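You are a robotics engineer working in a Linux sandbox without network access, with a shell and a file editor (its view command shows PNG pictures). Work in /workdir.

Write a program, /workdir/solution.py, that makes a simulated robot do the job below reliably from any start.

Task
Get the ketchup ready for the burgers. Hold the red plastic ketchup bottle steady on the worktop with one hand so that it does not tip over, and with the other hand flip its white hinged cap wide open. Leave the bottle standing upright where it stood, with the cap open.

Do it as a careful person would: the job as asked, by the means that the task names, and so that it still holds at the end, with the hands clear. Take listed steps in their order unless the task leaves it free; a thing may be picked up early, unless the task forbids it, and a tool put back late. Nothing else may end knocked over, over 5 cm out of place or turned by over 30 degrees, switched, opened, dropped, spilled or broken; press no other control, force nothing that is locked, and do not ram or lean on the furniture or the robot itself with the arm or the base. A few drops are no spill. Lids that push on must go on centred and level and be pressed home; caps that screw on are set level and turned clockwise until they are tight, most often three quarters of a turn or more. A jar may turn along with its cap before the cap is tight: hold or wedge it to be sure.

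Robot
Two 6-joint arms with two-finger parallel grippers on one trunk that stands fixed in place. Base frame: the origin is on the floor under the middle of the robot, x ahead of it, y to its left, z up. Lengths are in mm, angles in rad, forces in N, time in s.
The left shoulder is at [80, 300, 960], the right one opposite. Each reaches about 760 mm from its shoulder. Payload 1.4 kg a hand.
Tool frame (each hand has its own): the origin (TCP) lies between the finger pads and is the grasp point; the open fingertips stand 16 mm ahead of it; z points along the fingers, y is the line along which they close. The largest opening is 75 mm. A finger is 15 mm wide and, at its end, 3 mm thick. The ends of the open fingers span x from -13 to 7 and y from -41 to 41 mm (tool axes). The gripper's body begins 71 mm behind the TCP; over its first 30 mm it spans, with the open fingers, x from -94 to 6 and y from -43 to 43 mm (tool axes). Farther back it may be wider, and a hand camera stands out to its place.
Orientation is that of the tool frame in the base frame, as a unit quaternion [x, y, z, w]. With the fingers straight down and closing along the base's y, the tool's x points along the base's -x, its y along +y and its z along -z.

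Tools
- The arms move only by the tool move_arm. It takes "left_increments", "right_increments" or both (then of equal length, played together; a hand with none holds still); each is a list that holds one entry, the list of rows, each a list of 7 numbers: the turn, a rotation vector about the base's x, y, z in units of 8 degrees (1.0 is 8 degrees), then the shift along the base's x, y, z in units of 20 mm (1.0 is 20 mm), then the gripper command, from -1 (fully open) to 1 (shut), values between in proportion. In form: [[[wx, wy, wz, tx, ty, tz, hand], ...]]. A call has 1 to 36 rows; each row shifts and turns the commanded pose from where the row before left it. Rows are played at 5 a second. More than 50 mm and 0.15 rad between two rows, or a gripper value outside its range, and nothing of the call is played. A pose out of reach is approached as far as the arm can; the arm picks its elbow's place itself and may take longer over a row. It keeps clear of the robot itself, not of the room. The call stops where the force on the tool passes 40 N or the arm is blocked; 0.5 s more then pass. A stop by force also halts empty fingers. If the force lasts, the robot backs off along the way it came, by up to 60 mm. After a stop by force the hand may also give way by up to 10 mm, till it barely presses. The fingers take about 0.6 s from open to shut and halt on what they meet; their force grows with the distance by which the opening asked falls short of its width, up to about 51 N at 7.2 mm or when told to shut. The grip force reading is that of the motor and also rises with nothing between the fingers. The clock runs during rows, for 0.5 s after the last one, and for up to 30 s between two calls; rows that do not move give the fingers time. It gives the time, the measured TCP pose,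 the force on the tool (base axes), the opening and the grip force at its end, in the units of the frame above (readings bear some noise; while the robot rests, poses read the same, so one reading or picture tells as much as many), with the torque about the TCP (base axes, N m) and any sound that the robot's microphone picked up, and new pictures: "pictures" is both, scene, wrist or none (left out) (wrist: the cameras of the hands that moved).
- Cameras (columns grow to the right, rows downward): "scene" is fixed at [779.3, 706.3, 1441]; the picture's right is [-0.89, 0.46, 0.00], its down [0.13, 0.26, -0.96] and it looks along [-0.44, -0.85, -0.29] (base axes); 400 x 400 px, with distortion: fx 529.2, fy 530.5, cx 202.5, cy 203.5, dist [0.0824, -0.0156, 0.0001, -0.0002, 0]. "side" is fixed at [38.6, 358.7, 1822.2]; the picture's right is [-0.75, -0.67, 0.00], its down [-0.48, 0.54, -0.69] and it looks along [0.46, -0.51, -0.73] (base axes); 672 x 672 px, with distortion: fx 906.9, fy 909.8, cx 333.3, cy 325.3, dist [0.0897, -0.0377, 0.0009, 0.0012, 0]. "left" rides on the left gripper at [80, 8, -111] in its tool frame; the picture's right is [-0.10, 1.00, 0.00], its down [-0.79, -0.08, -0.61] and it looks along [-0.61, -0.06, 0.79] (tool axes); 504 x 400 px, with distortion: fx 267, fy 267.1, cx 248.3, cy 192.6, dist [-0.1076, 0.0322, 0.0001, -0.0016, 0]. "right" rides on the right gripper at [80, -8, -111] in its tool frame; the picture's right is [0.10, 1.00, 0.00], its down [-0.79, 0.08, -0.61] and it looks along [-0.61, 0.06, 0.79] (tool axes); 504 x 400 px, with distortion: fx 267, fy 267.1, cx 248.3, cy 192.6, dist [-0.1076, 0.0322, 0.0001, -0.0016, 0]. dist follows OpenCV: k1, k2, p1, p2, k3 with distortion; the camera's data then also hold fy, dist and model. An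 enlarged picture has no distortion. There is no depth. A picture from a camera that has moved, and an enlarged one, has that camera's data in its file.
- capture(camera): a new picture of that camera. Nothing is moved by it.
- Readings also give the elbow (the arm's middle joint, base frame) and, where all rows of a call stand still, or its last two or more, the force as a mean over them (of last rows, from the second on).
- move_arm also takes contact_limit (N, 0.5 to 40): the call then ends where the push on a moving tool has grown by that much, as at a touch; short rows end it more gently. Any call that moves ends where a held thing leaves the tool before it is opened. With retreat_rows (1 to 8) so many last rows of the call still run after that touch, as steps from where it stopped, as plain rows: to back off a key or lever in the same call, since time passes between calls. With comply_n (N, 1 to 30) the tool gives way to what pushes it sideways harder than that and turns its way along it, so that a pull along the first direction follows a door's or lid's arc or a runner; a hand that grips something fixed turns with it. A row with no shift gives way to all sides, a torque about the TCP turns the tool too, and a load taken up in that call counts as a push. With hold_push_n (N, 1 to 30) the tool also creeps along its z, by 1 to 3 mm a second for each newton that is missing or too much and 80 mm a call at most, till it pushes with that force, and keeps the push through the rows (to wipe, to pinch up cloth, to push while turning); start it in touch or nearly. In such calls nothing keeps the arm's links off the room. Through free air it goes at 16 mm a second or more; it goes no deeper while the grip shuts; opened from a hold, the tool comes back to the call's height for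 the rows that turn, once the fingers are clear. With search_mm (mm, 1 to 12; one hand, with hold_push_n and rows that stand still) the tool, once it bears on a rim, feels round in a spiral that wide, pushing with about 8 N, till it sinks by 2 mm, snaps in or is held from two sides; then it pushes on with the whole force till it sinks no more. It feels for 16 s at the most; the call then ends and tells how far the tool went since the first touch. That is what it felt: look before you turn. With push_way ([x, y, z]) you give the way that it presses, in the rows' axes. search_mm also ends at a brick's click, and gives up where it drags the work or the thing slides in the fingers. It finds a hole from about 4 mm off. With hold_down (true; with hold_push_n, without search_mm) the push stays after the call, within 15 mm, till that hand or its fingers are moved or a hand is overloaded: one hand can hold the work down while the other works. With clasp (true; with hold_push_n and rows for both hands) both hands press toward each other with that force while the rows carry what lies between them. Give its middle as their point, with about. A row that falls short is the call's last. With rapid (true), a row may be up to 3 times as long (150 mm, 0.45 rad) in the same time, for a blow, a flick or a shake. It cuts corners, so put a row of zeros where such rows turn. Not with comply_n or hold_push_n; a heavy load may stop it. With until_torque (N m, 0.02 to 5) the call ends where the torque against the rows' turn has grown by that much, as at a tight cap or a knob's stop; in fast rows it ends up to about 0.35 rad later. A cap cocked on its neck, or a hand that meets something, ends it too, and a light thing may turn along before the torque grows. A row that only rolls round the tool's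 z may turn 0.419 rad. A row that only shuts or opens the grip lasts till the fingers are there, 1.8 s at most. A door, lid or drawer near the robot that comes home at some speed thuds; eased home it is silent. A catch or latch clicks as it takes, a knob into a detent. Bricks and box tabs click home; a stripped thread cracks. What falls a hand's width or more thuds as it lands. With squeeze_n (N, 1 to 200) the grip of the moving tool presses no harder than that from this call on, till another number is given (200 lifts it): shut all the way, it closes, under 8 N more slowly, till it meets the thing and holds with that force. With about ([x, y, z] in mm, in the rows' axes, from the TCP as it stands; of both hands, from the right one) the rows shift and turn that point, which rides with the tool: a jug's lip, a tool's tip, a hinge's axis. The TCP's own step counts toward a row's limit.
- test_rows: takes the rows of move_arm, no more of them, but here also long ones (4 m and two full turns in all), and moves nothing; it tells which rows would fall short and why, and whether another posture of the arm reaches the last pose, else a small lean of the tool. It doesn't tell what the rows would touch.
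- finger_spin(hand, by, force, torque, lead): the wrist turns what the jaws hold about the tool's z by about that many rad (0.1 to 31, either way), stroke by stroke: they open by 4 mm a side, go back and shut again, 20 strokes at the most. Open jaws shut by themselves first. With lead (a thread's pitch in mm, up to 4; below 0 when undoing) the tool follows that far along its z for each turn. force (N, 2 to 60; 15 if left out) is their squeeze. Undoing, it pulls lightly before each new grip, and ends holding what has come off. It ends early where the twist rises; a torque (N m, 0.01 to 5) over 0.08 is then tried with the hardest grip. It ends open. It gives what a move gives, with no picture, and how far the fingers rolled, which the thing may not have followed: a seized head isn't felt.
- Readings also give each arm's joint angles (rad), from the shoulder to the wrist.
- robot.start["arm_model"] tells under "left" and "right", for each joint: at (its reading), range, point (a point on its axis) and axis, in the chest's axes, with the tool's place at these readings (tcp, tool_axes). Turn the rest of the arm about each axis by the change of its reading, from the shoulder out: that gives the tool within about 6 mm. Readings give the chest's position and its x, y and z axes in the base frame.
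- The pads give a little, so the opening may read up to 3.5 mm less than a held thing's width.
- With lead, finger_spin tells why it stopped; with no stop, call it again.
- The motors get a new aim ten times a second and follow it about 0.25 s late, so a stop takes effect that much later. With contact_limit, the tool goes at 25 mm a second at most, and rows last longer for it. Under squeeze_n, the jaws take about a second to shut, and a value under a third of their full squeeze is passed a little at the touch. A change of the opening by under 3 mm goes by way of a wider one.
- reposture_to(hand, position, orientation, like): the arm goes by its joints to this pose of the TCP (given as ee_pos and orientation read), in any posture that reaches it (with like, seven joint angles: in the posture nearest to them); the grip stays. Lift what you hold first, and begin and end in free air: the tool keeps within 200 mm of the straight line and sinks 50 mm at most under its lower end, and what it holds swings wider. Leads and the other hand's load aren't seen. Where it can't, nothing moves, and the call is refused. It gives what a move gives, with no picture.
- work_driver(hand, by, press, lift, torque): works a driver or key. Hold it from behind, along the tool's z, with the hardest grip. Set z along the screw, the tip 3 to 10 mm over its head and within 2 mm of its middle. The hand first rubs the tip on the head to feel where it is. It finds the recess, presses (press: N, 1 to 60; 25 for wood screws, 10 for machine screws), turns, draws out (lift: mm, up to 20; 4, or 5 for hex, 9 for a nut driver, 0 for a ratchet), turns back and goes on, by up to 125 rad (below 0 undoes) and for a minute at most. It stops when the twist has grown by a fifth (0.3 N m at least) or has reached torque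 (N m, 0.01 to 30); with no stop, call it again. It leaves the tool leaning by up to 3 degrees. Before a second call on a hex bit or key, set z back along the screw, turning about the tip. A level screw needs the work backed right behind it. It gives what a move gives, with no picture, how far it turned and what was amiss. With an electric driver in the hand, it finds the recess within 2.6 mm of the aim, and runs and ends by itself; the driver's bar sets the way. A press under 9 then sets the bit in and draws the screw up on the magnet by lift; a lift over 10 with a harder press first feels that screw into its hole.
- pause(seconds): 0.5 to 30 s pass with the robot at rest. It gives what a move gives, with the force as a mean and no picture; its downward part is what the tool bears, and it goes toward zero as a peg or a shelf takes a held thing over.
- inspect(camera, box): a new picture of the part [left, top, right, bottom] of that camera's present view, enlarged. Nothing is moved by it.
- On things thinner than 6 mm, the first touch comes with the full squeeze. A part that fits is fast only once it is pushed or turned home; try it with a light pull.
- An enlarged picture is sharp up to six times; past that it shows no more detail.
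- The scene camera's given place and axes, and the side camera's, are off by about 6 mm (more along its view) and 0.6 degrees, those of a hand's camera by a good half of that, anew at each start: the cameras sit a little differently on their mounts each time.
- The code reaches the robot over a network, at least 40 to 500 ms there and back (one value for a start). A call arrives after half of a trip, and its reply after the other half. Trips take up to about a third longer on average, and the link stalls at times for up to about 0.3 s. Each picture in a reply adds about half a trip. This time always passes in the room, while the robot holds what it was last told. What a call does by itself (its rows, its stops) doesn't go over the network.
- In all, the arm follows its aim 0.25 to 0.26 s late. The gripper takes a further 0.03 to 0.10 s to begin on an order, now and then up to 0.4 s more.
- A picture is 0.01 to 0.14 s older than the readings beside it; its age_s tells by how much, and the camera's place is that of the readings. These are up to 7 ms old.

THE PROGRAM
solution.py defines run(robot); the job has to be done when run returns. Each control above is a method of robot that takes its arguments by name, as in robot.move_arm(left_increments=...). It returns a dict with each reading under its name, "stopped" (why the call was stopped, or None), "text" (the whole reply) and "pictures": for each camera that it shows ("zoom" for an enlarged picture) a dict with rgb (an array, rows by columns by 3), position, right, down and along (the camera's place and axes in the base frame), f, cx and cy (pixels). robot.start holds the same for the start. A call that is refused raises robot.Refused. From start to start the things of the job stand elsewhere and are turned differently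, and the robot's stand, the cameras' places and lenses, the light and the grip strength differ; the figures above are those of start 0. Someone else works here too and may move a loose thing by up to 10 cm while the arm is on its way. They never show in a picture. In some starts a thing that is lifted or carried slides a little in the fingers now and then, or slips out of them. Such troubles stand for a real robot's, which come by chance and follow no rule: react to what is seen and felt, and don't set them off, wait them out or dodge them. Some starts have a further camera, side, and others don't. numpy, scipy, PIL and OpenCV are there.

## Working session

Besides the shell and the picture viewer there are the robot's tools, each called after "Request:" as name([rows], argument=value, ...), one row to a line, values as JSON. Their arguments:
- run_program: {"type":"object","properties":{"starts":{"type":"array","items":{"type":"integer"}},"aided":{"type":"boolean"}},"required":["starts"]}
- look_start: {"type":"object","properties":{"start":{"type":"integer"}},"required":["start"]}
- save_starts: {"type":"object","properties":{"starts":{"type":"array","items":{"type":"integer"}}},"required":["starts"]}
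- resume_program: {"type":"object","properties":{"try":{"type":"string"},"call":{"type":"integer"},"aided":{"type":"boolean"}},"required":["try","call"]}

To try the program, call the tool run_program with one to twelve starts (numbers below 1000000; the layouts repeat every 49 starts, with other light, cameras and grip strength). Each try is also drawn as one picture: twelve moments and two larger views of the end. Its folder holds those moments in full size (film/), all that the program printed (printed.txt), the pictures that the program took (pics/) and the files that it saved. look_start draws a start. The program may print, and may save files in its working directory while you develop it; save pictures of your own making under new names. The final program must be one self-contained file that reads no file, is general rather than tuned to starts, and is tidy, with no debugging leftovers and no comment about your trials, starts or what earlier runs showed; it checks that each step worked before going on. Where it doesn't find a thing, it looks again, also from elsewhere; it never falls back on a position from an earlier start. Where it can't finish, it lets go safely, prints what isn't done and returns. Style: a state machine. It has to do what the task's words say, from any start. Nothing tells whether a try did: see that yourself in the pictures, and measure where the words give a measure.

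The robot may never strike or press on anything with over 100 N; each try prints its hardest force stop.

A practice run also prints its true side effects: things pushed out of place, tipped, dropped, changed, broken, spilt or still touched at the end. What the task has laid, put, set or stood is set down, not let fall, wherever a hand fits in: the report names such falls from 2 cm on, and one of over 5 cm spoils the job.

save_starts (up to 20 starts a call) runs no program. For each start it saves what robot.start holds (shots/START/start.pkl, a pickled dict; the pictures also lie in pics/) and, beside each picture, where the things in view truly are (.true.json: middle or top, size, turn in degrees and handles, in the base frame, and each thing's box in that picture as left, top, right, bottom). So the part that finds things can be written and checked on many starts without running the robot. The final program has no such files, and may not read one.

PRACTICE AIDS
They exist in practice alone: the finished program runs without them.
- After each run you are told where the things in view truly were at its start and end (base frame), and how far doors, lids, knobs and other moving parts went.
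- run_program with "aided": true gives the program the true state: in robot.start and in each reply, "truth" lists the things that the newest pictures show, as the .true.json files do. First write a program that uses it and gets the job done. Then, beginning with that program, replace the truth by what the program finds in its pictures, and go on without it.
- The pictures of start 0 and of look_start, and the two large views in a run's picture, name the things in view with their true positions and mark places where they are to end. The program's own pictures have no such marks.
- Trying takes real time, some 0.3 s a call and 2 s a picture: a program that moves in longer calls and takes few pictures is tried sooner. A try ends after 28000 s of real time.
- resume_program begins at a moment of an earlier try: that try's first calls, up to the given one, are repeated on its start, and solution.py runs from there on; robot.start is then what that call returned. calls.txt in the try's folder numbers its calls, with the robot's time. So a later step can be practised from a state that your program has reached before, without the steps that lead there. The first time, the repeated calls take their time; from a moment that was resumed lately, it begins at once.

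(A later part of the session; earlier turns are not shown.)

Request:
run_program(starts=[7043,7044,7045,7046,7047,7048,7049,7050,7051,7053,7054,7055])

```text
start 7043: the program ran to its end; ended at 450 s after 363 calls; force stops 6, the hardest at 54 N; side effects: none; picture: runs/100_start7043/film.png
truly, at the start (base frame, mm): tomato ketchup bottle middle [456.0, -41.0, 1008.0], turned -50.0 degrees; tomato ketchup bottle flip lid middle [456.0, -41.0, 1110.0], turned to -0.0 degrees (shut 0.0, open 150.0); kitchen roll middle [478.0, -417.0, 1025.0], turned -60.0 degrees; dish brush middle [450.0, -625.0, 930.0], turned -78.0 degrees; bun top middle [731.0, 282.0, 931.0]; serving platter middle [732.0, 225.0, 920.0], turned -90.0 degrees; tongs middle [668.0, 566.0, 925.0], turned 92.0 degrees; bun top middle [731.0, 169.0, 931.0]
truly, at the end (base frame, mm): tomato ketchup bottle middle [469.0, -37.0, 1010.0]; tomato ketchup bottle flip lid middle [500.0, -12.0, 1113.0], turned to 150.0 degrees (shut 0.0, open 150.0); kitchen roll middle [478.0, -417.0, 1025.0], turned -60.0 degrees
truly, parts that move: tomato ketchup bottle flip lid turns from 0 (shut) to 150 (open) degrees: -0 at the start, -0 to 150 on the way, 150 at the end
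Done: the bottle stands in place, its cap about 150 degrees open.

start 7044: the program ran to its end; ended at 91 s after 88 calls; force stops 0; side effects: none; picture: runs/100_start7044/film.png
truly, at the start (base frame, mm): tomato ketchup bottle middle [514.0, 63.0, 1008.0], turned 79.0 degrees; tomato ketchup bottle flip lid middle [514.0, 63.0, 1110.0], turned to -0.0 degrees (shut 0.0, open 150.0); kitchen roll middle [428.0, -367.0, 1025.0], turned -60.0 degrees; dish brush middle [400.0, -575.0, 930.0], turned -78.0 degrees; washing-up liquid middle [410.0, -750.0, 979.0], turned -90.0 degrees; sponge middle [550.0, -630.0, 926.0]; bun top middle [681.0, 332.0, 931.0]; serving platter middle [682.0, 275.0, 920.0], turned -90.0 degrees; bun top middle [681.0, 219.0, 931.0]; tap lever middle [654.0, -545.0, 965.0], turned to -0.0 degrees (shut 0.0, open 50.0)
truly, at the end (base frame, mm): tomato ketchup bottle middle [507.0, 69.0, 1010.0]; tomato ketchup bottle flip lid middle [468.0, 74.0, 1113.0], turned to 150.0 degrees (shut 0.0, open 150.0); kitchen roll middle [428.0, -367.0, 1025.0], turned -60.0 degrees
truly, parts that move: tomato ketchup bottle flip lid turns from 0 (shut) to 150 (open) degrees: -0 at the start, -0 to 150 on the way, 150 at the end; tap lever turns from 0 (shut) to 50 (open) degrees: -0 at the start, -0 to -0 on the way, -0 at the end; washing-up liquid pump slides from 0 (shut) to 13 (open) mm: -0 at the start, -0 to -0 on the way, -0 at the end
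Done: the bottle stands in place, its cap about 150 degrees open.

start 7045: the program ran to its end; ended at 152 s after 121 calls; force stops 0; side effects: none; picture: runs/100_start7045/film.png
truly, at the start (base frame, mm): tomato ketchup bottle middle [505.0, -4.0, 1008.0], turned 141.0 degrees; tomato ketchup bottle flip lid middle [505.0, -4.0, 1110.0], turned to -0.0 degrees (shut 0.0, open 150.0); kitchen roll middle [378.0, -417.0, 1025.0], turned -60.0 degrees; mayonnaise tub middle [778.0, -197.0, 946.0], turned -90.0 degrees; pale chopping board middle [791.0, -268.0, 911.0], turned -89.0 degrees; chopping board middle [795.0, -271.0, 920.0], turned -88.0 degrees; bun top middle [631.0, 282.0, 931.0]; tap spout middle [709.0, -535.0, 1183.0], turned to 0.0 degrees (shut -35.0, open 35.0); serving platter middle [632.0, 225.0, 920.0], turned -90.0 degrees; bun top middle [631.0, 169.0, 931.0]; tongs middle [568.0, 566.0, 925.0], turned 92.0 degrees; sponge middle [500.0, -680.0, 926.0]
truly, at the end (base frame, mm): tomato ketchup bottle middle [507.0, -4.0, 1010.0]; tomato ketchup bottle flip lid middle [483.0, -35.0, 1113.0], turned to 150.0 degrees (shut 0.0, open 150.0); kitchen roll middle [377.0, -417.0, 1025.0], turned -59.0 degrees; bun top middle [631.0, 169.0, 931.0]; serving platter middle [632.0, 225.0, 920.0], turned -90.0 degrees; bun top middle [631.0, 282.0, 931.0]
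truly, parts that move: tomato ketchup bottle flip lid turns from 0 (shut) to 150 (open) degrees: -0 at the start, -0 to 150 on the way, 150 at the end; tap spout turns from -35 (shut) to 35 (open) degrees: 0 at the start, 0 to 0 on the way, 0 at the end
Done: the bottle stands in place, its cap about 150 degrees open.

start 7046: the program ran to its end; ended at 119 s after 100 calls; force stops 0; side effects: none; picture: runs/100_start7046/film.png
truly, at the start (base frame, mm): tomato ketchup bottle middle [467.0, 58.0, 1008.0], turned -172.0 degrees; tomato ketchup bottle flip lid middle [467.0, 58.0, 1110.0], turned to -0.0 degrees (shut 0.0, open 150.0); kitchen roll middle [478.0, -417.0, 1025.0], turned -60.0 degrees; bun top middle [731.0, 282.0, 931.0]; serving platter middle [732.0, 225.0, 920.0], turned -90.0 degrees; tongs middle [668.0, 566.0, 925.0], turned 92.0 degrees; bun top middle [731.0, 169.0, 931.0]
truly, at the end (base frame, mm): tomato ketchup bottle middle [474.0, 48.0, 1010.0]; tomato ketchup bottle flip lid middle [473.0, 9.0, 1113.0], turned to 150.0 degrees (shut 0.0, open 150.0); kitchen roll middle [478.0, -417.0, 1025.0], turned -60.0 degrees
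truly, parts that move: tomato ketchup bottle flip lid turns from 0 (shut) to 150 (open) degrees: -0 at the start, -0.2 to 150 on the way, 150 at the end
Done: the bottle stands in place, its cap about 147 degrees open.

start 7047: the program ran to its end; ended at 187 s after 163 calls; force stops 0; side effects: none; picture: runs/100_start7047/film.png
truly, at the start (base frame, mm): tomato ketchup bottle middle [542.0, 142.0, 1008.0], turned -114.0 degrees; tomato ketchup bottle flip lid middle [542.0, 142.0, 1110.0], turned to -0.0 degrees (shut 0.0, open 150.0); kitchen roll middle [528.0, -417.0, 1025.0], turned -60.0 degrees; dish brush middle [500.0, -625.0, 930.0], turned -78.0 degrees
truly, at the end (base frame, mm): tomato ketchup bottle middle [561.0, 145.0, 1010.0]; tomato ketchup bottle flip lid middle [593.0, 121.0, 1113.0], turned to 150.0 degrees (shut 0.0, open 150.0); kitchen roll middle [528.0, -417.0, 1025.0], turned -60.0 degrees
truly, parts that move: tomato ketchup bottle flip lid turns from 0 (shut) to 150 (open) degrees: -0 at the start, -0 to 150 on the way, 150 at the end
Done: the bottle stands in place, its cap about 150 degrees open.

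start 7048: the program ran to its end; ended at 100 s after 99 calls; force stops 1, the hardest at 40 N; side effects: none; picture: runs/100_start7048/film.png
truly, at the start (base frame, mm): tomato ketchup bottle middle [638.0, -13.0, 1005.0], turned -119.0 degrees; tomato ketchup bottle flip lid middle [638.0, -13.0, 1108.0], turned to -0.0 degrees (shut 0.0, open 150.0); kitchen roll middle [428.0, -417.0, 1025.0], turned -60.0 degrees; dish brush middle [400.0, -625.0, 930.0], turned -78.0 degrees; washing-up liquid middle [410.0, -800.0, 979.0], turned -90.0 degrees; washing-up liquid pump middle [420.0, -800.0, 1079.0], slid to -0.0 (shut 0.0, open 13.0); bun top middle [681.0, 282.0, 931.0]; sponge middle [550.0, -680.0, 926.0]; serving platter middle [682.0, 225.0, 920.0], turned -90.0 degrees; bun top middle [681.0, 169.0, 931.0]; tongs middle [618.0, 566.0, 925.0], turned 92.0 degrees; tap lever middle [654.0, -595.0, 965.0], turned to -0.0 degrees (shut 0.0, open 50.0)
truly, at the end (base frame, mm): tomato ketchup bottle middle [644.0, -20.0, 1007.0]; tomato ketchup bottle flip lid middle [678.0, -40.0, 1111.0], turned to 150.0 degrees (shut 0.0, open 150.0); kitchen roll middle [428.0, -417.0, 1025.0], turned -60.0 degrees
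truly, parts that move: tomato ketchup bottle flip lid turns from 0 (shut) to 150 (open) degrees: -0 at the start, -0 to 150 on the way, 150 at the end; washing-up liquid pump slides from 0 (shut) to 13 (open) mm: -0 at the start, -0 to -0 on the way, -0 at the end; tap lever turns from 0 (shut) to 50 (open) degrees: -0 at the start, -0 to -0 on the way, -0 at the end
Done: the bottle stands in place, its cap about 150 degrees open.

start 7049: the program ran to its end; ended at 104 s after 86 calls; force stops 1, the hardest at 40 N; side effects: none; picture: runs/100_start7049/film.png
truly, at the start (base frame, mm): tomato ketchup bottle middle [520.0, -13.0, 1008.0], turned -110.0 degrees; tomato ketchup bottle flip lid middle [520.0, -13.0, 1110.0], turned to -0.0 degrees (shut 0.0, open 150.0); kitchen roll middle [478.0, -417.0, 1025.0], turned -60.0 degrees; dish brush middle [450.0, -625.0, 930.0], turned -78.0 degrees; bun top middle [731.0, 282.0, 931.0]; serving platter middle [732.0, 225.0, 920.0], turned -90.0 degrees; tongs middle [668.0, 566.0, 925.0], turned 92.0 degrees; bun top middle [731.0, 169.0, 931.0]
truly, at the end (base frame, mm): tomato ketchup bottle middle [524.0, -11.0, 1010.0]; tomato ketchup bottle flip lid middle [560.0, -26.0, 1113.0], turned to 150.0 degrees (shut 0.0, open 150.0); kitchen roll middle [478.0, -417.0, 1025.0], turned -60.0 degrees
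truly, parts that move: tomato ketchup bottle flip lid turns from 0 (shut) to 150 (open) degrees: -0 at the start, -0 to 150 on the way, 150 at the end
Done: the bottle stands in place, its cap about 150 degrees open.

start 7050: the program ran to its end; ended at 91 s after 85 calls; force stops 1, the hardest at 58 N; side effects: none; picture: runs/100_start7050/film.png
truly, at the start (base frame, mm): tomato ketchup bottle middle [468.0, 19.0, 1008.0], turned -76.0 degrees; tomato ketchup bottle flip lid middle [468.0, 19.0, 1110.0], turned to -0.0 degrees (shut 0.0, open 150.0); kitchen roll middle [478.0, -417.0, 1025.0], turned -60.0 degrees; dish brush middle [450.0, -625.0, 930.0], turned -78.0 degrees; bun top middle [731.0, 282.0, 931.0]; serving platter middle [732.0, 225.0, 920.0], turned -90.0 degrees; tongs middle [668.0, 566.0, 925.0], turned 92.0 degrees; bun top middle [731.0, 169.0, 931.0]
truly, at the end (base frame, mm): tomato ketchup bottle middle [472.0, 20.0, 1010.0]; tomato ketchup bottle flip lid middle [510.0, 30.0, 1113.0], turned to 150.0 degrees (shut 0.0, open 150.0); kitchen roll middle [478.0, -417.0, 1025.0], turned -60.0 degrees
truly, parts that move: tomato ketchup bottle flip lid turns from 0 (shut) to 150 (open) degrees: -0 at the start, -0 to 150 on the way, 150 at the end
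Done: the bottle stands in place, its cap about 150 degrees open.

start 7051: the program ran to its end; ended at 139 s after 114 calls; force stops 1, the hardest at 40 N; side effects: none; picture: runs/100_start7051/film.png
truly, at the start (base frame, mm): tomato ketchup bottle middle [504.0, -130.0, 1008.0], turned 76.0 degrees; tomato ketchup bottle flip lid middle [504.0, -130.0, 1110.0], turned to -0.0 degrees (shut 0.0, open 150.0); kitchen roll middle [528.0, -467.0, 1025.0], turned -60.0 degrees
truly, at the end (base frame, mm): tomato ketchup bottle middle [500.0, -129.0, 1010.0]; tomato ketchup bottle flip lid middle [463.0, -118.0, 1113.0], turned to 150.0 degrees (shut 0.0, open 150.0); bun top middle [781.0, 119.0, 931.0]; serving platter middle [782.0, 175.0, 920.0], turned -90.0 degrees; kitchen roll middle [528.0, -467.0, 1025.0], turned -60.0 degrees; bun top middle [781.0, 232.0, 931.0]
truly, parts that move: tomato ketchup bottle flip lid turns from 0 (shut) to 150 (open) degrees: -0 at the start, -0 to 150 on the way, 150 at the end
Done: the bottle stands in place, its cap about 147 degrees open.

start 7053: the program ran to its end; ended at 121 s after 91 calls; force stops 2, the hardest at 40 N; side effects: none; picture: runs/100_start7053/film.png
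truly, at the start (base frame, mm): tomato ketchup bottle middle [599.0, 156.0, 1008.0], turned -146.0 degrees; tomato ketchup bottle flip lid middle [599.0, 156.0, 1110.0], turned to -0.0 degrees (shut 0.0, open 150.0); kitchen roll middle [528.0, -417.0, 1025.0], turned -60.0 degrees; dish brush middle [500.0, -625.0, 930.0], turned -78.0 degrees
truly, at the end (base frame, mm): tomato ketchup bottle middle [610.0, 147.0, 1010.0]; tomato ketchup bottle flip lid middle [629.0, 112.0, 1113.0], turned to 150.0 degrees (shut 0.0, open 150.0); kitchen roll middle [528.0, -417.0, 1025.0], turned -60.0 degrees
truly, parts that move: tomato ketchup bottle flip lid turns from 0 (shut) to 150 (open) degrees: -0 at the start, -0 to 150 on the way, 150 at the end
Done: the bottle stands in place, its cap about 150 degrees open.

start 7054: the program ran to its end; ended at 101 s after 98 calls; force stops 0; side effects: none; picture: runs/100_start7054/film.png
truly, at the start (base frame, mm): tomato ketchup bottle middle [627.0, -54.0, 1008.0], turned -126.0 degrees; tomato ketchup bottle flip lid middle [627.0, -54.0, 1110.0], turned to -0.0 degrees (shut 0.0, open 150.0); kitchen roll middle [528.0, -417.0, 1025.0], turned -60.0 degrees; dish brush middle [500.0, -625.0, 930.0], turned -78.0 degrees
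truly, at the end (base frame, mm): tomato ketchup bottle middle [632.0, -58.0, 1010.0]; tomato ketchup bottle flip lid middle [664.0, -83.0, 1113.0], turned to 150.0 degrees (shut 0.0, open 150.0); kitchen roll middle [528.0, -417.0, 1025.0], turned -60.0 degrees
truly, parts that move: tomato ketchup bottle flip lid turns from 0 (shut) to 150 (open) degrees: -0 at the start, -0 to 150 on the way, 150 at the end
Done: the bottle stands in place, its cap about 150 degrees open.

start 7055: the program ran to its end; ended at 97 s after 88 calls; force stops 1, the hardest at 40 N; side effects: none; picture: runs/100_start7055/film.png
truly, at the start (base frame, mm): tomato ketchup bottle middle [486.0, 15.0, 1008.0], turned 31.0 degrees; tomato ketchup bottle flip lid middle [486.0, 15.0, 1110.0], turned to -0.0 degrees (shut 0.0, open 150.0); kitchen roll middle [378.0, -417.0, 1025.0], turned -60.0 degrees; tongs middle [568.0, 566.0, 925.0], turned 92.0 degrees; dish brush middle [350.0, -625.0, 930.0], turned -78.0 degrees; tap lever middle [604.0, -595.0, 965.0], turned to -0.0 degrees (shut 0.0, open 50.0); sponge middle [500.0, -680.0, 926.0]; bun top middle [631.0, 282.0, 931.0]
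truly, at the end (base frame, mm): tomato ketchup bottle middle [485.0, 15.0, 1010.0]; tomato ketchup bottle flip lid middle [462.0, 47.0, 1113.0], turned to 150.0 degrees (shut 0.0, open 150.0); kitchen roll middle [378.0, -417.0, 1025.0], turned -60.0 degrees; bun top middle [631.0, 169.0, 931.0]; serving platter middle [632.0, 225.0, 920.0], turned -90.0 degrees; bun top middle [631.0, 282.0, 931.0]
truly, parts that move: tomato ketchup bottle flip lid turns from 0 (shut) to 150 (open) degrees: -0 at the start, -0 to 150 on the way, 150 at the end; tap lever turns from 0 (shut) to 50 (open) degrees: -0 at the start, -0 to -0 on the way, -0 at the end
Done: the bottle stands in place, its cap about 150 degrees open.
```

```bash
cd /workdir && md5sum solution.py dev/solution_v4.py && wc -l solution.py && ls runs | tail -15
```

```text
139be22bb248ea679e61035da72540cf  solution.py
139be22bb248ea679e61035da72540cf  dev/solution_v4.py
994 solution.py
099_start6116
099_start6122
099_start6165
100_start7043
100_start7044
100_start7045
100_start7046
100_start7047
100_start7048
100_start7049
100_start7050
100_start7051
100_start7053
100_start7054
100_start7055
```

```bash
cd /workdir && sed -n 1,420p solution.py
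```

```text
"""Hold the ketchup bottle with one hand and flip its cap wide open with the other.

Lengths are in mm, angles in degrees, forces in N. The bottle's own frame has its origin in the
middle of the foot, x along the broad side, z up, the cap's tab toward -y and its hinge toward +y.
"""
from collections import Counter
from enum import Enum, auto
from itertools import product
from typing import NamedTuple

import cv2
import numpy as np
from scipy.interpolate import PchipInterpolator
from scipy.ndimage import map_coordinates
from scipy.spatial.transform import Rotation

UP = np.array([0.0, 0.0, 1.0])


# ---------------------------------------------------------------- geometry

def unit(v):
    return v / (np.linalg.norm(v, axis=-1, keepdims=True) + 1e-12)


def dot(a, b):
    return (a * b).sum(-1)


def paired(line):
    return np.stack([line[:-1], line[1:]], 1)


def lattice(extent, dimensions):
    return np.array(list(product(range(-extent, extent + 1), repeat=dimensions)))


def wrap(angle):
    return (angle + 180) % 360 - 180


def level(heading):
    return np.array([np.cos(np.radians(heading)), np.sin(np.radians(heading)), 0.0])


def heading_of(v):
    return np.degrees(np.arctan2(v[1], v[0]))


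def turned(axis, angle):
    return Rotation.from_euler(axis, angle, degrees=True).as_matrix()


def tool_axes(heading, pitch, roll=0.0):
    """Axes of a hand that points along heading and pitch degrees below the level."""
    return Rotation.from_euler("ZYZ", [heading, 90 + pitch, roll], degrees=True).as_matrix()


class Pose(NamedTuple):
    place: np.ndarray
    axes: np.ndarray

    def out(self, points):
        return np.asarray(points, float) @ self.axes.T + self.place

    def into(self, points):
        return (np.asarray(points, float) - self.place) @ self.axes

    def way_to(self, goal):
        turn = Rotation.from_matrix(goal.axes @ self.axes.T).as_rotvec(degrees=True)
        return turn, goal.place - self.place

    def halfway_to(self, goal):
        turn, shift = self.way_to(goal)
        half_turn = Rotation.from_rotvec(turn / 2, degrees=True).as_matrix()
        return Pose(self.place + shift / 2, half_turn @ self.axes)

    def shifted(self, shift):
        return Pose(self.place + shift, self.axes)

    def spun(self, angle):
        return Pose(self.place, self.axes @ turned("z", angle))

    @property
    def yaw(self):
        return heading_of(self.axes[:, 0])


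# ---------------------------------------------------------------- shapes

# height, half width, half depth and squareness of the body's cross-sections
SECTIONS = np.array([
    [0, 36.0, 23.0, 2.6], [5, 40.3, 24.9, 2.65], [20, 40.6, 25.7, 2.65], [40, 40.8, 26.2, 2.65],
    [60, 38.7, 25.6, 2.65], [75, 37.5, 25.1, 2.65], [90, 39.4, 25.6, 2.65],
    [110, 40.8, 25.9, 2.65], [128, 40.0, 25.3, 2.65], [140, 35.3, 22.3, 2.65],
    [152, 29.0, 19.8, 2.5], [165, 22.2, 19.8, 2.2], [175, 17.6, 17.8, 2.0], [182, 16.8, 16.8, 2.0]])
SECTION_AT = PchipInterpolator(SECTIONS[:, 0], SECTIONS[:, 1:])
# side (sign of y), lower edge, upper edge and share of the width; the larger is under the tab
LABELS = ((-1, 25.5, 112.0, 0.949), (1, 30.0, 98.9, 0.880))
CAP_RADIUS = 20.0
SHOULDER = 135.0
COLLAR_FOOT, COLLAR_TOP = 181.0, 197.0
HINGE = np.array([0.0, 20.5, 198.5])
LID_RIMS = (-1.0, 9.5)  # heights of the shut lid's lower and upper rim over the hinge
# corners of a finger's outline in the tool frame, with y counted from its pad
FINGER = np.array([[-17, 0.9, 3.5], [-4, 0.9, 16], [6.1, 1.0, 16], [6.1, 3.15, 16],
                   [6.1, 7.15, -9], [6.1, 11.85, -22]])


def skin(z, bearing):
    a, b, n = np.moveaxis(SECTION_AT(z), -1, 0)
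    r = (np.abs(np.cos(bearing) / a) ** n + np.abs(np.sin(bearing) / b) ** n) ** (-1 / n)
    return np.stack([r * np.cos(bearing), r * np.sin(bearing), z + 0 * r], -1)


def skin_and_normal(z, bearing):
    p = skin(z, bearing)
    return p, unit(np.cross(skin(z, bearing + 1e-3) - p, skin(z + 0.05, bearing) - p))


def label_span(z, share):
    a, b, n = np.moveaxis(SECTION_AT(z), -1, 0)
    return np.arctan2(a * share, b * (1 - share ** n) ** (1 / n))


def border_lines():
    """Points where the red ends on the skin, with normal, tangent and the way out of the red."""
    lines = [(np.full(56, 2.0), np.linspace(-np.pi, np.pi, 56, endpoint=False), -1, 0)]
    for side, low, high, share in LABELS:
        z, across = np.linspace(low + 3, high - 3, 24), np.linspace(-0.95, 0.95, 24)
        middle = side * np.pi / 2
        lines += [(z, middle + s * label_span(z, share), 0, -s) for s in (1, -1)]
        lines += [(np.full(24, h), middle + across * label_span(h, share), s, 0)
                  for h, s in ((low, 1), (high, -1))]
    parts = []
    for z, bearing, rise, swing in lines:
        p, normal = skin_and_normal(z, bearing)
        out = skin(z + 0.1 * rise, bearing + 0.002 * swing) - p
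        parts.append([p, normal, np.gradient(p, axis=0), out])
    return np.concatenate(parts, axis=1)


SKIN = skin_and_normal(np.arange(3, COLLAR_FOOT, 2.0)[:, None], np.linspace(0, 2 * np.pi, 121))
BORDERS = border_lines()


def red_outline(eye):
    """Edges of the red as seen from eye (bottle frame): points and the way out of the red."""
    p, n = SKIN
    facing = dot(eye - p, n)
    i, j = np.nonzero(facing[:, :-1] * facing[:, 1:] < 0)
    share = (facing[i, j] / (facing[i, j] - facing[i, j + 1]))[:, None]
    rim, rim_out = (a[i, j] + share * (a[i, j + 1] - a[i, j]) for a in (p, n))
    bare = np.ones(len(rim), bool)
    for side, low, high, width in LABELS:
        bearing = np.abs(np.arctan2(rim[:, 0], side * rim[:, 1]))
        bare &= ((rim[:, 2] < low - 2) | (rim[:, 2] > high + 2)
                 | (bearing > label_span(rim[:, 2], width) + 0.25))

    p, n, tangent, out = BORDERS
    view = unit(eye - p)
    across = np.cross(tangent, view)
    across *= np.sign(dot(across, out))[:, None]
    shown = dot(unit(view[:, :2]), unit(n[:, :2])) > 0.3
    points, ways = np.vstack([rim[bare], p[shown]]), np.vstack([rim_out[bare], across[shown]])

    radius = SECTIONS[-1, 1]
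    if eye[2] > COLLAR_FOOT:
        radius = CAP_RADIUS
        rise = (COLLAR_FOOT - points[:, 2:]) / (eye[2] - points[:, 2:])
        clear = np.linalg.norm((points + (eye - points) * rise)[:, :2], axis=1) > radius + 1.5
        points, ways = points[clear], ways[clear]
    bearing = np.arctan2(eye[1], eye[0]) + np.linspace(-0.85, 0.85, 30)
    collar = np.c_[radius * np.cos(bearing), radius * np.sin(bearing), np.full(30, COLLAR_FOOT)]
    across = np.cross(np.gradient(collar, axis=0), eye - collar)
    return np.vstack([points, collar]), unit(np.vstack([ways, across * np.sign(across[:, 2:])]))


def lid_outline(eye, angle, clear=0.0):
    """Pairs of points along the lid's edges that eye (bottle frame) sees clear of the collar."""
    lid = Pose(HINGE, turned("x", -angle))
    middle = -HINGE * [0, 1, 0]
    sight = lid.into(eye) - middle
    outward = np.array([level(bearing) for bearing in range(0, 361, 6)])
    ring = middle + CAP_RADIUS * outward
    near = outward[1:] @ sight > CAP_RADIUS
    low, high = LID_RIMS
    lines = [(ring + low * UP, near | (sight[2] < low)),
             (ring + high * UP, near | (sight[2] > high))]
    lines += [(point + np.linspace(low, high, 5)[:, None] * UP, slice(None))
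              for point in ring[1:][near != np.roll(near, -1)]]
    pairs = lid.out(np.vstack([paired(line)[shown] for line, shown in lines]))
    x, y, z = (pairs[:, :1] + unit(eye - pairs[:, :1]) * np.arange(0, 90, 1.5)[:, None]).T
    behind_collar = (np.hypot(x, y) < CAP_RADIUS + 2) & (z < COLLAR_TOP + clear)
    return pairs[~behind_collar.any(0)]


def finger_outline(width):
    """Pairs of points along the edges that a hand's camera sees of its fingers (tool frame)."""
    line = np.vstack([np.linspace(a, b, int(np.linalg.norm(b - a) / 2.5) + 1, endpoint=False)
                      for a, b in zip(FINGER, FINGER[1:])]) + [0, width / 2, 0]
    return np.vstack([paired(line), paired(line * [1, -1, 1])])


# ---------------------------------------------------------------- seeing

RED = 0.24  # least (R - G) / (R + G + B) of the bottle's plastic
GOOD_FIT = 0.42  # least share of the outline that has to lie on red edges
FAIR_FIT = 0.28  # the same for the neck, which the grip bends
SCANT_FIT = 0.18  # the same with the bottle between the fingers
FAINT_EDGE = 0.006  # least relative change of brightness over a mm that counts as an edge
CHANCE_MATCH = 0.27  # how well a line runs along edges that have nothing to do with it
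CLEAR_FINGERS = 40  # least support for the fingers' outline


def sample(image, uv):
    return map_coordinates(image, [uv[..., 1], uv[..., 0]], order=1, mode="nearest")


class View:
    """A picture with its camera."""

    def __init__(self, picture):
        self.rgb = picture["rgb"]
        self.eye = np.array(picture["position"], float)
        self.axes = np.array([picture["right"], picture["down"], picture["along"]], float)
        self.focal = np.array([picture["f"], picture.get("fy", picture["f"])])
        self.centre = np.array([picture["cx"], picture["cy"]])
        self.dist = np.array(picture.get("dist", np.zeros(5)), float)
        self.size = np.array(self.rgb.shape[1::-1])
        smooth = cv2.GaussianBlur(self.rgb.astype(np.float32), (0, 0), 0.8)
        self.red = smooth[..., 0] - 1.25 * smooth[..., 1]
        self.redness = (smooth[..., 0] - smooth[..., 1]) / (smooth.sum(2) + 20)

    def project(self, points):
        q = (np.asarray(points) - self.eye) @ self.axes.T
        x, y = np.moveaxis(q[..., :2] / np.maximum(q[..., 2:], 1), -1, 0)
        k1, k2, p1, p2, k3 = self.dist
        r2 = np.minimum(x * x + y * y, 2.5)
        k = 1 + r2 * (k1 + r2 * (k2 + r2 * k3))
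        bent = [x * k + 2 * p1 * x * y + p2 * (r2 + 2 * x * x),
                y * k + 2 * p2 * x * y + p1 * (r2 + 2 * y * y)]
        return np.stack(bent, -1) * self.focal + self.centre

    def rays(self, uv):
        flat = (np.asarray(uv, float).reshape(-1, 1, 2) - self.centre) / self.focal
        xy = cv2.undistortPoints(flat, np.eye(3), self.dist).reshape(-1, 2)
        return unit(np.c_[xy, np.ones(len(xy))] @ self.axes)

    def scale(self, points):
        """Pixels to the mm at these points."""
        return self.focal[0] / np.maximum((points - self.eye) @ self.axes[2], 1)

    def inside(self, uv, margin=3):
        return ((uv > margin) & (uv < self.size - 1 - margin)).all(-1)


def red_edge_offsets(view, points, ways, reach):
    """Seek the end of the red along each way: offset in mm, way in the picture, whether found."""
    uv, scale = view.project(points), view.scale(points)
    tangent = view.project(points + 0.2 * np.cross(ways, unit(points - view.eye))) - uv
    across = unit(np.c_[tangent[:, 1], -tangent[:, 0]])
    across *= np.sign(dot(across, view.project(points + 0.2 * ways) - uv))[:, None]
    span = int(reach * np.median(scale) + 2)
    steps = np.arange(-span - 4, span + 4.01, 0.5)
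    track = uv[:, None] + across[:, None] * steps[None, :, None]
    red, redness = sample(view.red, track), sample(view.redness, track)
    steps, track = steps[8:-8], track[:, 8:-8]
    drop, before, after = red[:, 6:-10] - red[:, 10:-6], redness[:, 2:-14], redness[:, 14:-2]
    deeper = sample(view.redness, track - (across * 3 * scale[:, None])[:, None])
    edge = ((np.maximum(deeper, before) > 0.22) & (before > 0.14) & (drop > 5)
            & (after < np.minimum(0.6 * before, 0.25)) & view.inside(track))
    row = np.arange(len(points))
    best = np.argmax(np.where(edge, drop, -1) * (1 - 0.4 * np.abs(steps) / span), 1)
    found = edge[row, best] & (best > 0) & (best < len(steps) - 1)
    best = np.clip(best, 1, len(steps) - 2)
    a, b, c = drop[row, best - 1], drop[row, best], drop[row, best + 1]
    pixels = steps[best] + 0.5 * np.clip((a - c) / (2 * np.minimum(a - 2 * b + c, -1e-6)), -1, 1)
    return pixels / scale, across, found


def shown_outline(view, bottle, above):
    points, ways = red_outline(bottle.into(view.eye))
    keep = (points[:, 2] >= above) & view.inside(view.project(bottle.out(points)))
    return bottle.out(points[keep]), ways[keep] @ bottle.axes.T


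def fit_bottle(view, bottle, doubt, reaches=(8, 8, 6, 4, 3, 2, 1.5, 1.5), above=0.0):
    """Lay the bottle's outline on the red edges; gives its pose and the share of edges that fit.

    doubt is how far the given pose may be off: shift, tilt and yaw.
    """
    shift, tilt, yaw = doubt
    stiffness = 1 / np.r_[[shift] * 3, np.radians([tilt, tilt, yaw])] ** 2
    pivot = np.array([0, 0, (above + COLLAR_FOOT) / 2])
    total = np.zeros(6)
    for reach in reaches:
        points, ways = shown_outline(view, bottle, above)
        if len(points) < 30:
            return bottle, 0.0
        offsets, across, found = red_edge_offsets(view, points, ways, reach)
        if found.sum() < 15:
            return bottle, 0.0
        middle, uv = bottle.out(pivot), view.project(points)
        slope = np.stack([dot(view.project(points + 0.1 * e) - uv, across) for e in np.eye(3)], 1)
        slope *= 10 / view.scale(points)[:, None]
        jacobian, offsets = np.c_[slope, np.cross(points - middle, slope)][found], offsets[found]
        prior, step = stiffness * reach ** 2, np.zeros(6)
        for width in (0.6, 0.6, 0.25, 0.25, 0.25, 0.25):
            weighed = jacobian.T / (1 + ((offsets - jacobian @ step) / (reach * width)) ** 2) ** 2
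            step = np.linalg.solve(weighed @ jacobian + np.diag(prior),
                                   weighed @ offsets - prior * total)
        total += step
        axes = Rotation.from_rotvec(step[3:]).as_matrix() @ bottle.axes
        bottle = Pose(middle + step[:3] - axes @ pivot, axes)
    return bottle, np.sum(np.abs(offsets - jacobian @ step) < 0.8) / len(points)


def slide_bottle(view, bottle, span, above=0.0):
    """Shift the bottle, across the view mostly, to where its outline best encloses red."""
    points, ways = (a[::3] for a in shown_outline(view, bottle, above))
    if len(points) < 10:
        return bottle
    ahead = unit(points.mean(0) - view.eye)
    aside = unit(np.cross(ahead, UP))
    steps = np.arange(-span, span + 0.1, 3)
    grid = np.array(np.meshgrid(steps, steps, [-0.3 * span, 0, 0.3 * span])).reshape(3, -1).T
    shifts = grid @ np.array([aside, np.cross(aside, ahead), ahead])
    mask = cv2.GaussianBlur((view.redness > RED).astype(np.float32), (0, 0), 1.5)
    inner, outer = (view.project(points + s * ways + shifts[:, None]) for s in (-3, 3))
    score = (sample(mask, inner) - sample(mask, outer)) * (view.inside(inner) & view.inside(outer))
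    return Pose(bottle.place + shifts[np.argmax(score.sum(1))], bottle.axes)


def red_patches(view):
    """For the largest red patches: level direction, breadth and rise of the top (as slopes)."""
    _, patch, stats, _ = cv2.connectedComponentsWithStats((view.redness > RED).astype(np.uint8))
    area = stats[:, cv2.CC_STAT_AREA]
    for k in 1 + np.argsort(-area[1:])[:3]:
        if area[k] >= 100:
            rays = view.rays(np.argwhere(patch == k)[:, ::-1])
            ahead = unit(rays.mean(0) * [1, 1, 0])
            aside, rise = np.array([np.cross(UP, ahead), UP]) @ rays.T / (rays @ ahead)
            yield ahead, np.ptp(aside) + 3 / view.focal[0], rise.max()


def tab_evidence(view, bottle):
    """Above zero if the taller label, which is under the tab, lies where this pose has it."""
    evidence = 0.0
    for side in (-1, 1):
        bearing = side * np.pi / 2 + np.linspace(-0.9, 0.9, 19)
        p, n = skin_and_normal(np.array([[102.5], [104.0], [105.5]]), bearing[None])
        uv = view.project(bottle.out(p))
        weight = np.maximum(dot(unit(bottle.into(view.eye) - p), n) - 0.15, 0) * view.inside(uv)
        evidence += side * np.mean(weight * np.sign(sample(view.redness, uv) - RED))
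    return evidence


def find_bottle(view, tilt):
    """Seek the bottle in the whole view; gives its pose or None."""
    doubt = (100, tilt, 25)
    for ahead, breadth, rise in red_patches(view):
        tries = []
        for yaw in range(0, 360, 20):
            axes = turned("z", yaw)
            distance = np.ptp(SKIN[0] @ axes.T @ np.cross(UP, ahead)) / breadth
            guess = Pose(view.eye + distance * (ahead + rise * UP) - COLLAR_FOOT * UP, axes)
            tries.append(fit_bottle(view, guess, doubt, (14, 10, 8, 6, 4, 2.5, 1.5)))
        bottle = max(tries, key=lambda t: t[1])[0]
        if tab_evidence(view, bottle) < 0:
            bottle = bottle.spun(180)
        bottle, share = fit_bottle(view, bottle, doubt)
        if share > GOOD_FIT:
            return bottle
    return None


class Edges:
    """The directions of a picture's edges, however faint, at the scale of a thing near point."""

    def __init__(self, view, point):
        self.size, self.scale = view.size, view.scale(point)
        smooth = cv2.GaussianBlur(view.rgb.astype(np.float32), (0, 0), 0.55 * self.scale)
        right, down = (cv2.Sobel(np.log(smooth + 20), -1, *order) * self.scale / 8
                       for order in ((1, 0), (0, 1)))
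        grain = -((right + 1j * down) ** 2).mean(2)  # each edge's direction, as a doubled angle
        self.grain = grain / (np.abs(grain) + FAINT_EDGE ** 2)

    def support(self, ends):
        """How well short lines, given by their ends in pixels, run along the edges."""
        along = (ends[..., 1, :] - ends[..., 0, :]) @ [1, 1j] / self.scale
        u, v = np.clip(ends.mean(-2) + 0.5, 0, self.size - 1).astype(int).T
        match = np.maximum((self.grain[v, u].T * np.exp(-2j * np.angle(along))).real, 0) ** 4
        return dot(match - CHANCE_MATCH, np.abs(along))


def measure_lid(view, bottle, likely):
    """The angle at which the lid's outline lies best along the picture's edges.

    Angles outside the likely range need more evidence.
    """
    edges, shifts = Edges(view, bottle.out(HINGE)), lattice(6, 2)

    def score(angle, clear):
        ends = view.project(bottle.out(lid_outline(bottle.into(view.eye), angle, clear)))
        support = edges.support(ends + edges.scale * shifts[:, None, None])
        return np.max(support - 0.3 * dot(shifts, shifts))

    # The collar's upper edge would pass for a shut lid's lower one, so it counts only in the end.
    rough = max(range(0, 151, 3), key=lambda angle: score(angle, 4) + 10 * (angle in likely))
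    return max(range(max(rough - 9, 0), rough + 10, 3), key=lambda angle: score(angle, 0))


def locate_camera(view, hand, width):
    """The shift of a hand's camera (tool axes) that makes the fingers show where they are."""
    edges, fingers, shift = Edges(view, hand.place), finger_outline(width), np.zeros(3)
    for shifts in (1.75 * lattice(8, 3), 0.6 * lattice(5, 3)):
        support = edges.support(view.project(hand.out(fingers - shift - shifts[:, None, None])))
        shift += np.average(shifts, 0, np.exp((support - support.max()) / 3))
    return shift if support.max() > CLEAR_FINGERS else None
```

```bash
cd /workdir && sed -n 420,994p solution.py | head -330
```

```text
    return shift if support.max() > CLEAR_FINGERS else None


def box_around(view, point, radius):
    """The part of the view that shows radius mm around point."""
    half = int(min(radius * view.scale(point), view.size.min() / 2))
    u, v = np.clip(view.project(point), half, view.size - half).astype(int).tolist()
    return [u - half, v - half, u + half, v + half]


# ---------------------------------------------------------------- the arms

FULL_OPENING = 75.0
UPPER_ARM, FOREARM, WRIST_LINK = 264.0, 252.0, 74.0
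WRIST_IN_TOOL = np.array([-44.0, 0.0, -166.3])


class Arm:
    """One arm with its camera, and the bottle's pose as that arm's own readings have it."""

    def __init__(self, robot, side, readings):
        self.robot, self.side, self.readings = robot, side, readings
        self.base = np.array([60.0, 300.0 if side == "left" else -300.0, 960.0])
        self.opening = FULL_OPENING
        self.lean = np.eye(3)  # turns the orientation that is read into the true one
        self.mount = np.zeros(3)  # where the camera truly sits, from its given place (tool axes)
        self.bottle = None
        self.heading = self.pitch = 0.0  # how the hand points at the bottle, in the bottle's frame

    @property
    def pose(self):
        axes = Rotation.from_quat(self.readings[self.side + "_orientation"]).as_matrix()
        return Pose(np.array(self.readings[self.side + "_ee_pos"], float), self.lean @ axes)

    @property
    def width(self):
        return self.readings[self.side + "_grip_width"]

    @property
    def squeeze(self):
        return self.readings[self.side + "_grasp_force"]

    def strain(self, pose):
        """Near 0 where the arm takes this pose with ease, from 1 on where it is at a limit."""
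        wrist, ahead = pose.out(WRIST_IN_TOOL), pose.axes[:, 2]
        outward = unit((wrist - self.base) * [1, 1, 0])
        link = unit(dot(ahead, outward) * outward + ahead[2] * UP)
        span = wrist - WRIST_LINK * link - self.base - 20 * outward
        length = np.linalg.norm(span)
        cosine = (FOREARM ** 2 + length ** 2 - UPPER_ARM ** 2) / (2 * FOREARM * length)
        forearm = np.arctan2(span[2], dot(span, outward)) - np.arccos(np.clip(cosine, -1, 1))
        bend = np.degrees(forearm - np.arctan2(link[2], dot(link, outward))) - 14
        aside = np.degrees(np.arccos(min(dot(link, ahead), 1)))
        return max((length - 450) / 60, (abs(bend) - 50) / 35, (aside - 45) / 38, 0.0)

    def play(self, steps, **options):
        """Play rows given as (turn, shift); gives why the call was stopped, or None."""
        grip = float(np.clip(1 - 2 * self.opening / FULL_OPENING, -1, 1))
        rows = [np.r_[np.asarray(turn) / 8, np.asarray(shift) / 20, grip].tolist()
                for turn, shift in steps]
        reply = self.robot.move_arm(**{self.side + "_increments": [rows]}, **options)
        self.readings.update(reply)
        return reply["stopped"]

    def shift(self, shifts, **options):
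        return self.play([(np.zeros(3), shift) for shift in shifts], **options)

    def grip(self, opening, rows=1, **options):
        self.opening = opening
        return self.shift(np.zeros((rows, 3)), **options)

    def spread(self, opening):
        """Open the fingers; a stop by force halts them, so they are told again."""
        for _ in range(6):
            self.grip(opening)
            if self.width > opening - 3:
                return True
        return False

    def follow(self, poses):
        return self.play([a.way_to(b) for a, b in zip(poses, poses[1:])])

    def move(self, goal, step=25.0, **options):
        turn, shift = self.pose.way_to(goal)
        rows = int(min(36, 1 + max(np.linalg.norm(shift) / step, np.linalg.norm(turn) / 6)))
        return self.play([(turn / rows, shift / rows)] * rows, **options)

    def settle(self, goal, within=1.5, tries=4, step=15.0):
        """The joints are soft, so the rest of the way is asked for again till the hand is there."""
        for _ in range(tries):
            self.move(goal, step)
            if np.linalg.norm(goal.place - self.pose.place) < within:
                break
        return np.linalg.norm(goal.place - self.pose.place)

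    def corrected(self, picture):
        view, pose = View(picture), self.pose
        view.eye = pose.out(self.mount) + self.lean @ (view.eye - pose.place)
        view.axes = view.axes @ self.lean.T
        return view

    def look(self):
        return self.corrected(self.robot.capture(camera=self.side)["pictures"][self.side])

    def look_closer(self, view, point, radius):
        reply = self.robot.inspect(camera=self.side, box=box_around(view, point, radius))
        return self.corrected(reply["pictures"]["zoom"])

    def learn_mount(self, view):
        """Find where the camera sits on the hand; tells whether the fingers showed well enough."""
        shift = locate_camera(view, self.pose, self.width)
        if shift is not None:
            self.mount = self.mount + shift
        return shift is not None

    def learn_lean(self, bottle):
        """The bottle stands upright, so the tilt that it shows is the hand's own."""
        tilt = Rotation.align_vectors([UP], [bottle.axes[:, 2]])[0].as_matrix()
        hand = self.pose.place
        self.lean = tilt @ self.lean
        self.bottle = Pose(hand + tilt @ (bottle.place - hand), tilt @ bottle.axes)

    def at(self, back, height, around=0.0, least_pitch=0.0):
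        """Pose of the hand that points at the bottle's axis, back mm short of it."""
        heading = self.heading + around
        return Pose(self.bottle.out(height * UP - back * level(heading)),
                    self.bottle.axes @ tool_axes(heading, max(self.pitch, least_pitch)))

    def draw_back(self, back):
        """Draw a hand that is near the bottle straight back, to back mm short of its axis."""
        (place, axes), ahead = self.pose, self.bottle.axes @ level(self.heading)
        rest = back + dot(place - self.bottle.place, ahead)
        if rest > 0 and np.linalg.norm((place - self.bottle.place)[:2]) < 150:
            self.move(Pose(place - rest * ahead, axes), 15)

    def lookout(self, heading):
        """A pose near the robot, over the worktop's edge, from which the camera surveys it."""
        return Pose(self.base + 215 * level(heading) + 130 * UP, tool_axes(heading, 35))

    def retire(self):
        self.draw_back(90)
        self.move(self.lookout(heading_of(self.bottle.place - self.base)), 30)

    def seek(self, heading):
        """Seek the bottle around that heading; gives the evidence for its tab's side, or None."""
        for aside in (0, -20, 20):
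            self.move(self.lookout(heading + aside), 40)
            view = self.look()
            bottle = find_bottle(view, 5)
            if bottle is not None:
                view = self.look_closer(view, bottle.out(100 * UP), 140)
                bottle = find_bottle(view, 5)
            if bottle is not None:
                self.learn_lean(bottle)
                return tab_evidence(view, bottle)
        return None

    def sight_held(self, back, height):
        """The pose of the bottle held at that place; it may have swung about the fingers."""
        view, grip = self.look(), self.pose.place + back * self.bottle.axes @ level(self.heading)
        fits = [fit_bottle(view, Pose(grip - height * axes[:, 2], axes), (8, 10, 5))
                for axes in self.bottle.axes @ turned("xy", 8 * lattice(1, 2))]
        bottle, share = max(fits, key=lambda fit: fit[1] - 0.6 * np.hypot(*fit[0].axes[:2, 2]))
        return bottle if share > SCANT_FIT else None

    def track(self, span):
        """Follow the free bottle; tells whether it shows within span mm of where it was."""
        view, doubt = self.look(), np.array([15, 4, 6]) * span / 30
        stayed = fit_bottle(view, self.bottle, doubt)
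        moved = fit_bottle(view, slide_bottle(view, self.bottle, span), doubt)
        bottle, share = moved if moved[1] > stayed[1] + 0.05 else stayed
        enclosed = np.linalg.norm(self.bottle.into(self.pose.place)[:2]) < 40
        if share < (SCANT_FIT if enclosed else GOOD_FIT):
            return False
        self.learn_lean(bottle)
        return True

    def come_to(self, place):
        """Go to a place before the bottle, looking on the way; tells whether it is still there."""
        self.move(self.pose.halfway_to(self.at(*place)))
        if not self.track(40):
            return False
        self.move(self.at(*place))
        return self.track(40)

    def track_neck(self, span=15):
        """Follow the neck, which bends when the bottle is held; gives the close view or None."""
        view, doubt = self.look(), (span / 3, 3, 1)
        guess = slide_bottle(view, self.bottle, span, SHOULDER)
        guess = fit_bottle(view, guess, doubt, above=SHOULDER)[0]
        view = self.look_closer(view, guess.out(190 * UP), 65)
        bottle, share = fit_bottle(view, guess, doubt, (4, 3, 2, 1.5, 1.5), SHOULDER)
        if share < FAIR_FIT:
            return None
        neck = COLLAR_FOOT * UP
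        self.bottle = self.bottle.shifted(bottle.out(neck) - self.bottle.out(neck))
        return view


# ---------------------------------------------------------------- the job

# places of a hand: mm short of the bottle's axis, and height over the worktop
FAR_FROM_BODY = (115, 145)
BEFORE_BODY = (70, 122)
ON_BODY = (9, 117)
FAR_FROM_CAP = (90, 185)
CLEAR_OF_CAP = (90, 245)
BEFORE_CAP = (65, 222)
BESIDE_CAP = (45, 182)
ON_CAP = (3, 179)
PINCH_PLACES = (ON_CAP, (10, 178), (14, 181), (9, 173))  # taken in turn while the catch holds

HOLD_FORCE, FULL_FORCE = 25, 200
PINCH_PITCHES = (20, 15, 10, 5)  # the steeper the hand, the better its pads get under the lid
AROUND_CAP, PINCHED = 62, 26  # openings of the fingers at the cap
UNLATCHED, GAPING, SWUNG, WIDE_OPEN, FULLY_OPEN = 11, 32, 121, 132, 146  # angles of the lid
IN_PLACE = 20  # how far from where it stood the bottle may be left
SAFE_OVERHANG = 14  # of the grip over the foot; the bottle rights itself from that much


class State(Enum):
    WAKE = auto()
    SURVEY = auto()
    PLAN = auto()
    APPROACH = auto()
    HOLD = auto()
    EXAMINE = auto()
    UNLATCH = auto()
    LIFT = auto()
    SWING = auto()
    RELEASE = auto()
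    CHECK_BOTTLE = auto()
    PUT_BACK = auto()
    CHECK_CAP = auto()
    RESTART = auto()
    GIVE_UP = auto()
    END = auto()


MOST_VISITS = {State.SURVEY: 6, State.EXAMINE: 60, State.UNLATCH: 18, State.LIFT: 22,
               State.SWING: 14, State.PUT_BACK: 2}


class Job:
    """Each state is a method that acts, checks how that went and gives the next state."""

    def __init__(self, robot):
        self.robot = robot
        readings = dict(robot.start)
        self.arms = [Arm(robot, side, readings) for side in ("left", "right")]
        self.holder = self.opener = None
        self.home = None  # where the bottle stood, as the holder sees it from afar
        self.grip_height = None  # the holder's height when it took the standing bottle
        self.turn_needed = self.turn_made = 0.0
        self.lid_angle = 0.0
        self.likely_angles = range(GAPING)  # where the lid is expected after the last stroke
        self.swings = 0  # since the last pinch
        self.lack = "the cap is not open"
        self.visits = Counter()

    def run(self):
        state = State.WAKE
        while state is not State.END:
            self.visits[state] += 1
            if self.visits[state] > MOST_VISITS.get(state, np.inf):
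                state = State.GIVE_UP
            try:
                state = getattr(self, state.name.lower())()
            except self.robot.Refused as refusal:
                print(f"The robot refused a call: {refusal}")
                state = State.END if state is State.GIVE_UP else State.GIVE_UP

    # ------------------------------------------------------------ states

    def wake(self):
        for arm in self.arms:
            mounted = arm.learn_mount(arm.corrected(self.robot.start["pictures"][arm.side]))
            place, axes = arm.pose
            outward = heading_of(place - arm.base)
            rise = max(arm.base[2] + 40 - place[2], 60)
            arm.move(Pose(place + rise * UP - 20 * level(outward), axes), 40)
            arm.move(arm.lookout(outward), 40)
            if not mounted:
                arm.learn_mount(arm.look())
        return State.SURVEY

    def survey(self):
        """Each arm finds the bottle with its own camera, as the arms' readings do not agree."""
        place, evidence = self.rough_place(), []
        for arm in self.arms:
            inward = -30 * np.sign(arm.base[1])
            evidence.append(arm.seek(inward if place is None else heading_of(place - arm.base)))
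            if evidence[-1] is None:
                self.lack = "no upright ketchup bottle is in sight, so its cap was not opened"
                return State.SURVEY
            place = arm.bottle.place
        surer = self.arms[int(np.argmax(evidence))].bottle
        for arm in self.arms:
            if abs(wrap(arm.bottle.yaw - surer.yaw)) > 90:
                arm.bottle = arm.bottle.spun(180)
        return State.PLAN

    def plan(self):
        choices = [(arms, turn, aside, pitch)
                   for arms in (self.arms, self.arms[::-1]) for pitch in (0, 10, 20)
                   for aside in range(30, 111, 10) for turn in range(-15, min(aside + 31, 71), 5)]
        self.assign(*min(choices, key=self.awkwardness))
        return State.APPROACH

    def approach(self):
        holder, opener = self.holder, self.opener
        self.lack = "no hold was got on the bottle, so its cap was not opened"
        if not opener.come_to(FAR_FROM_CAP):
            return State.RESTART
        opener.move(opener.at(*CLEAR_OF_CAP))
        if not holder.come_to(FAR_FROM_BODY):
            return State.RESTART
        self.home = holder.bottle.place
        return State.HOLD

    def hold(self):
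        """Grip the bottle's body and turn its tab toward the other hand."""
        if not self.take_hold():
            return State.RESTART
        self.lack = "the bottle could not be turned for its cap to be opened"
        if not self.turn_bottle(self.turn_needed):
            return State.RESTART
        self.holder.grip(self.holder.width - 3.5)  # no further, as the bottle goes soft when open
        return State.EXAMINE
```

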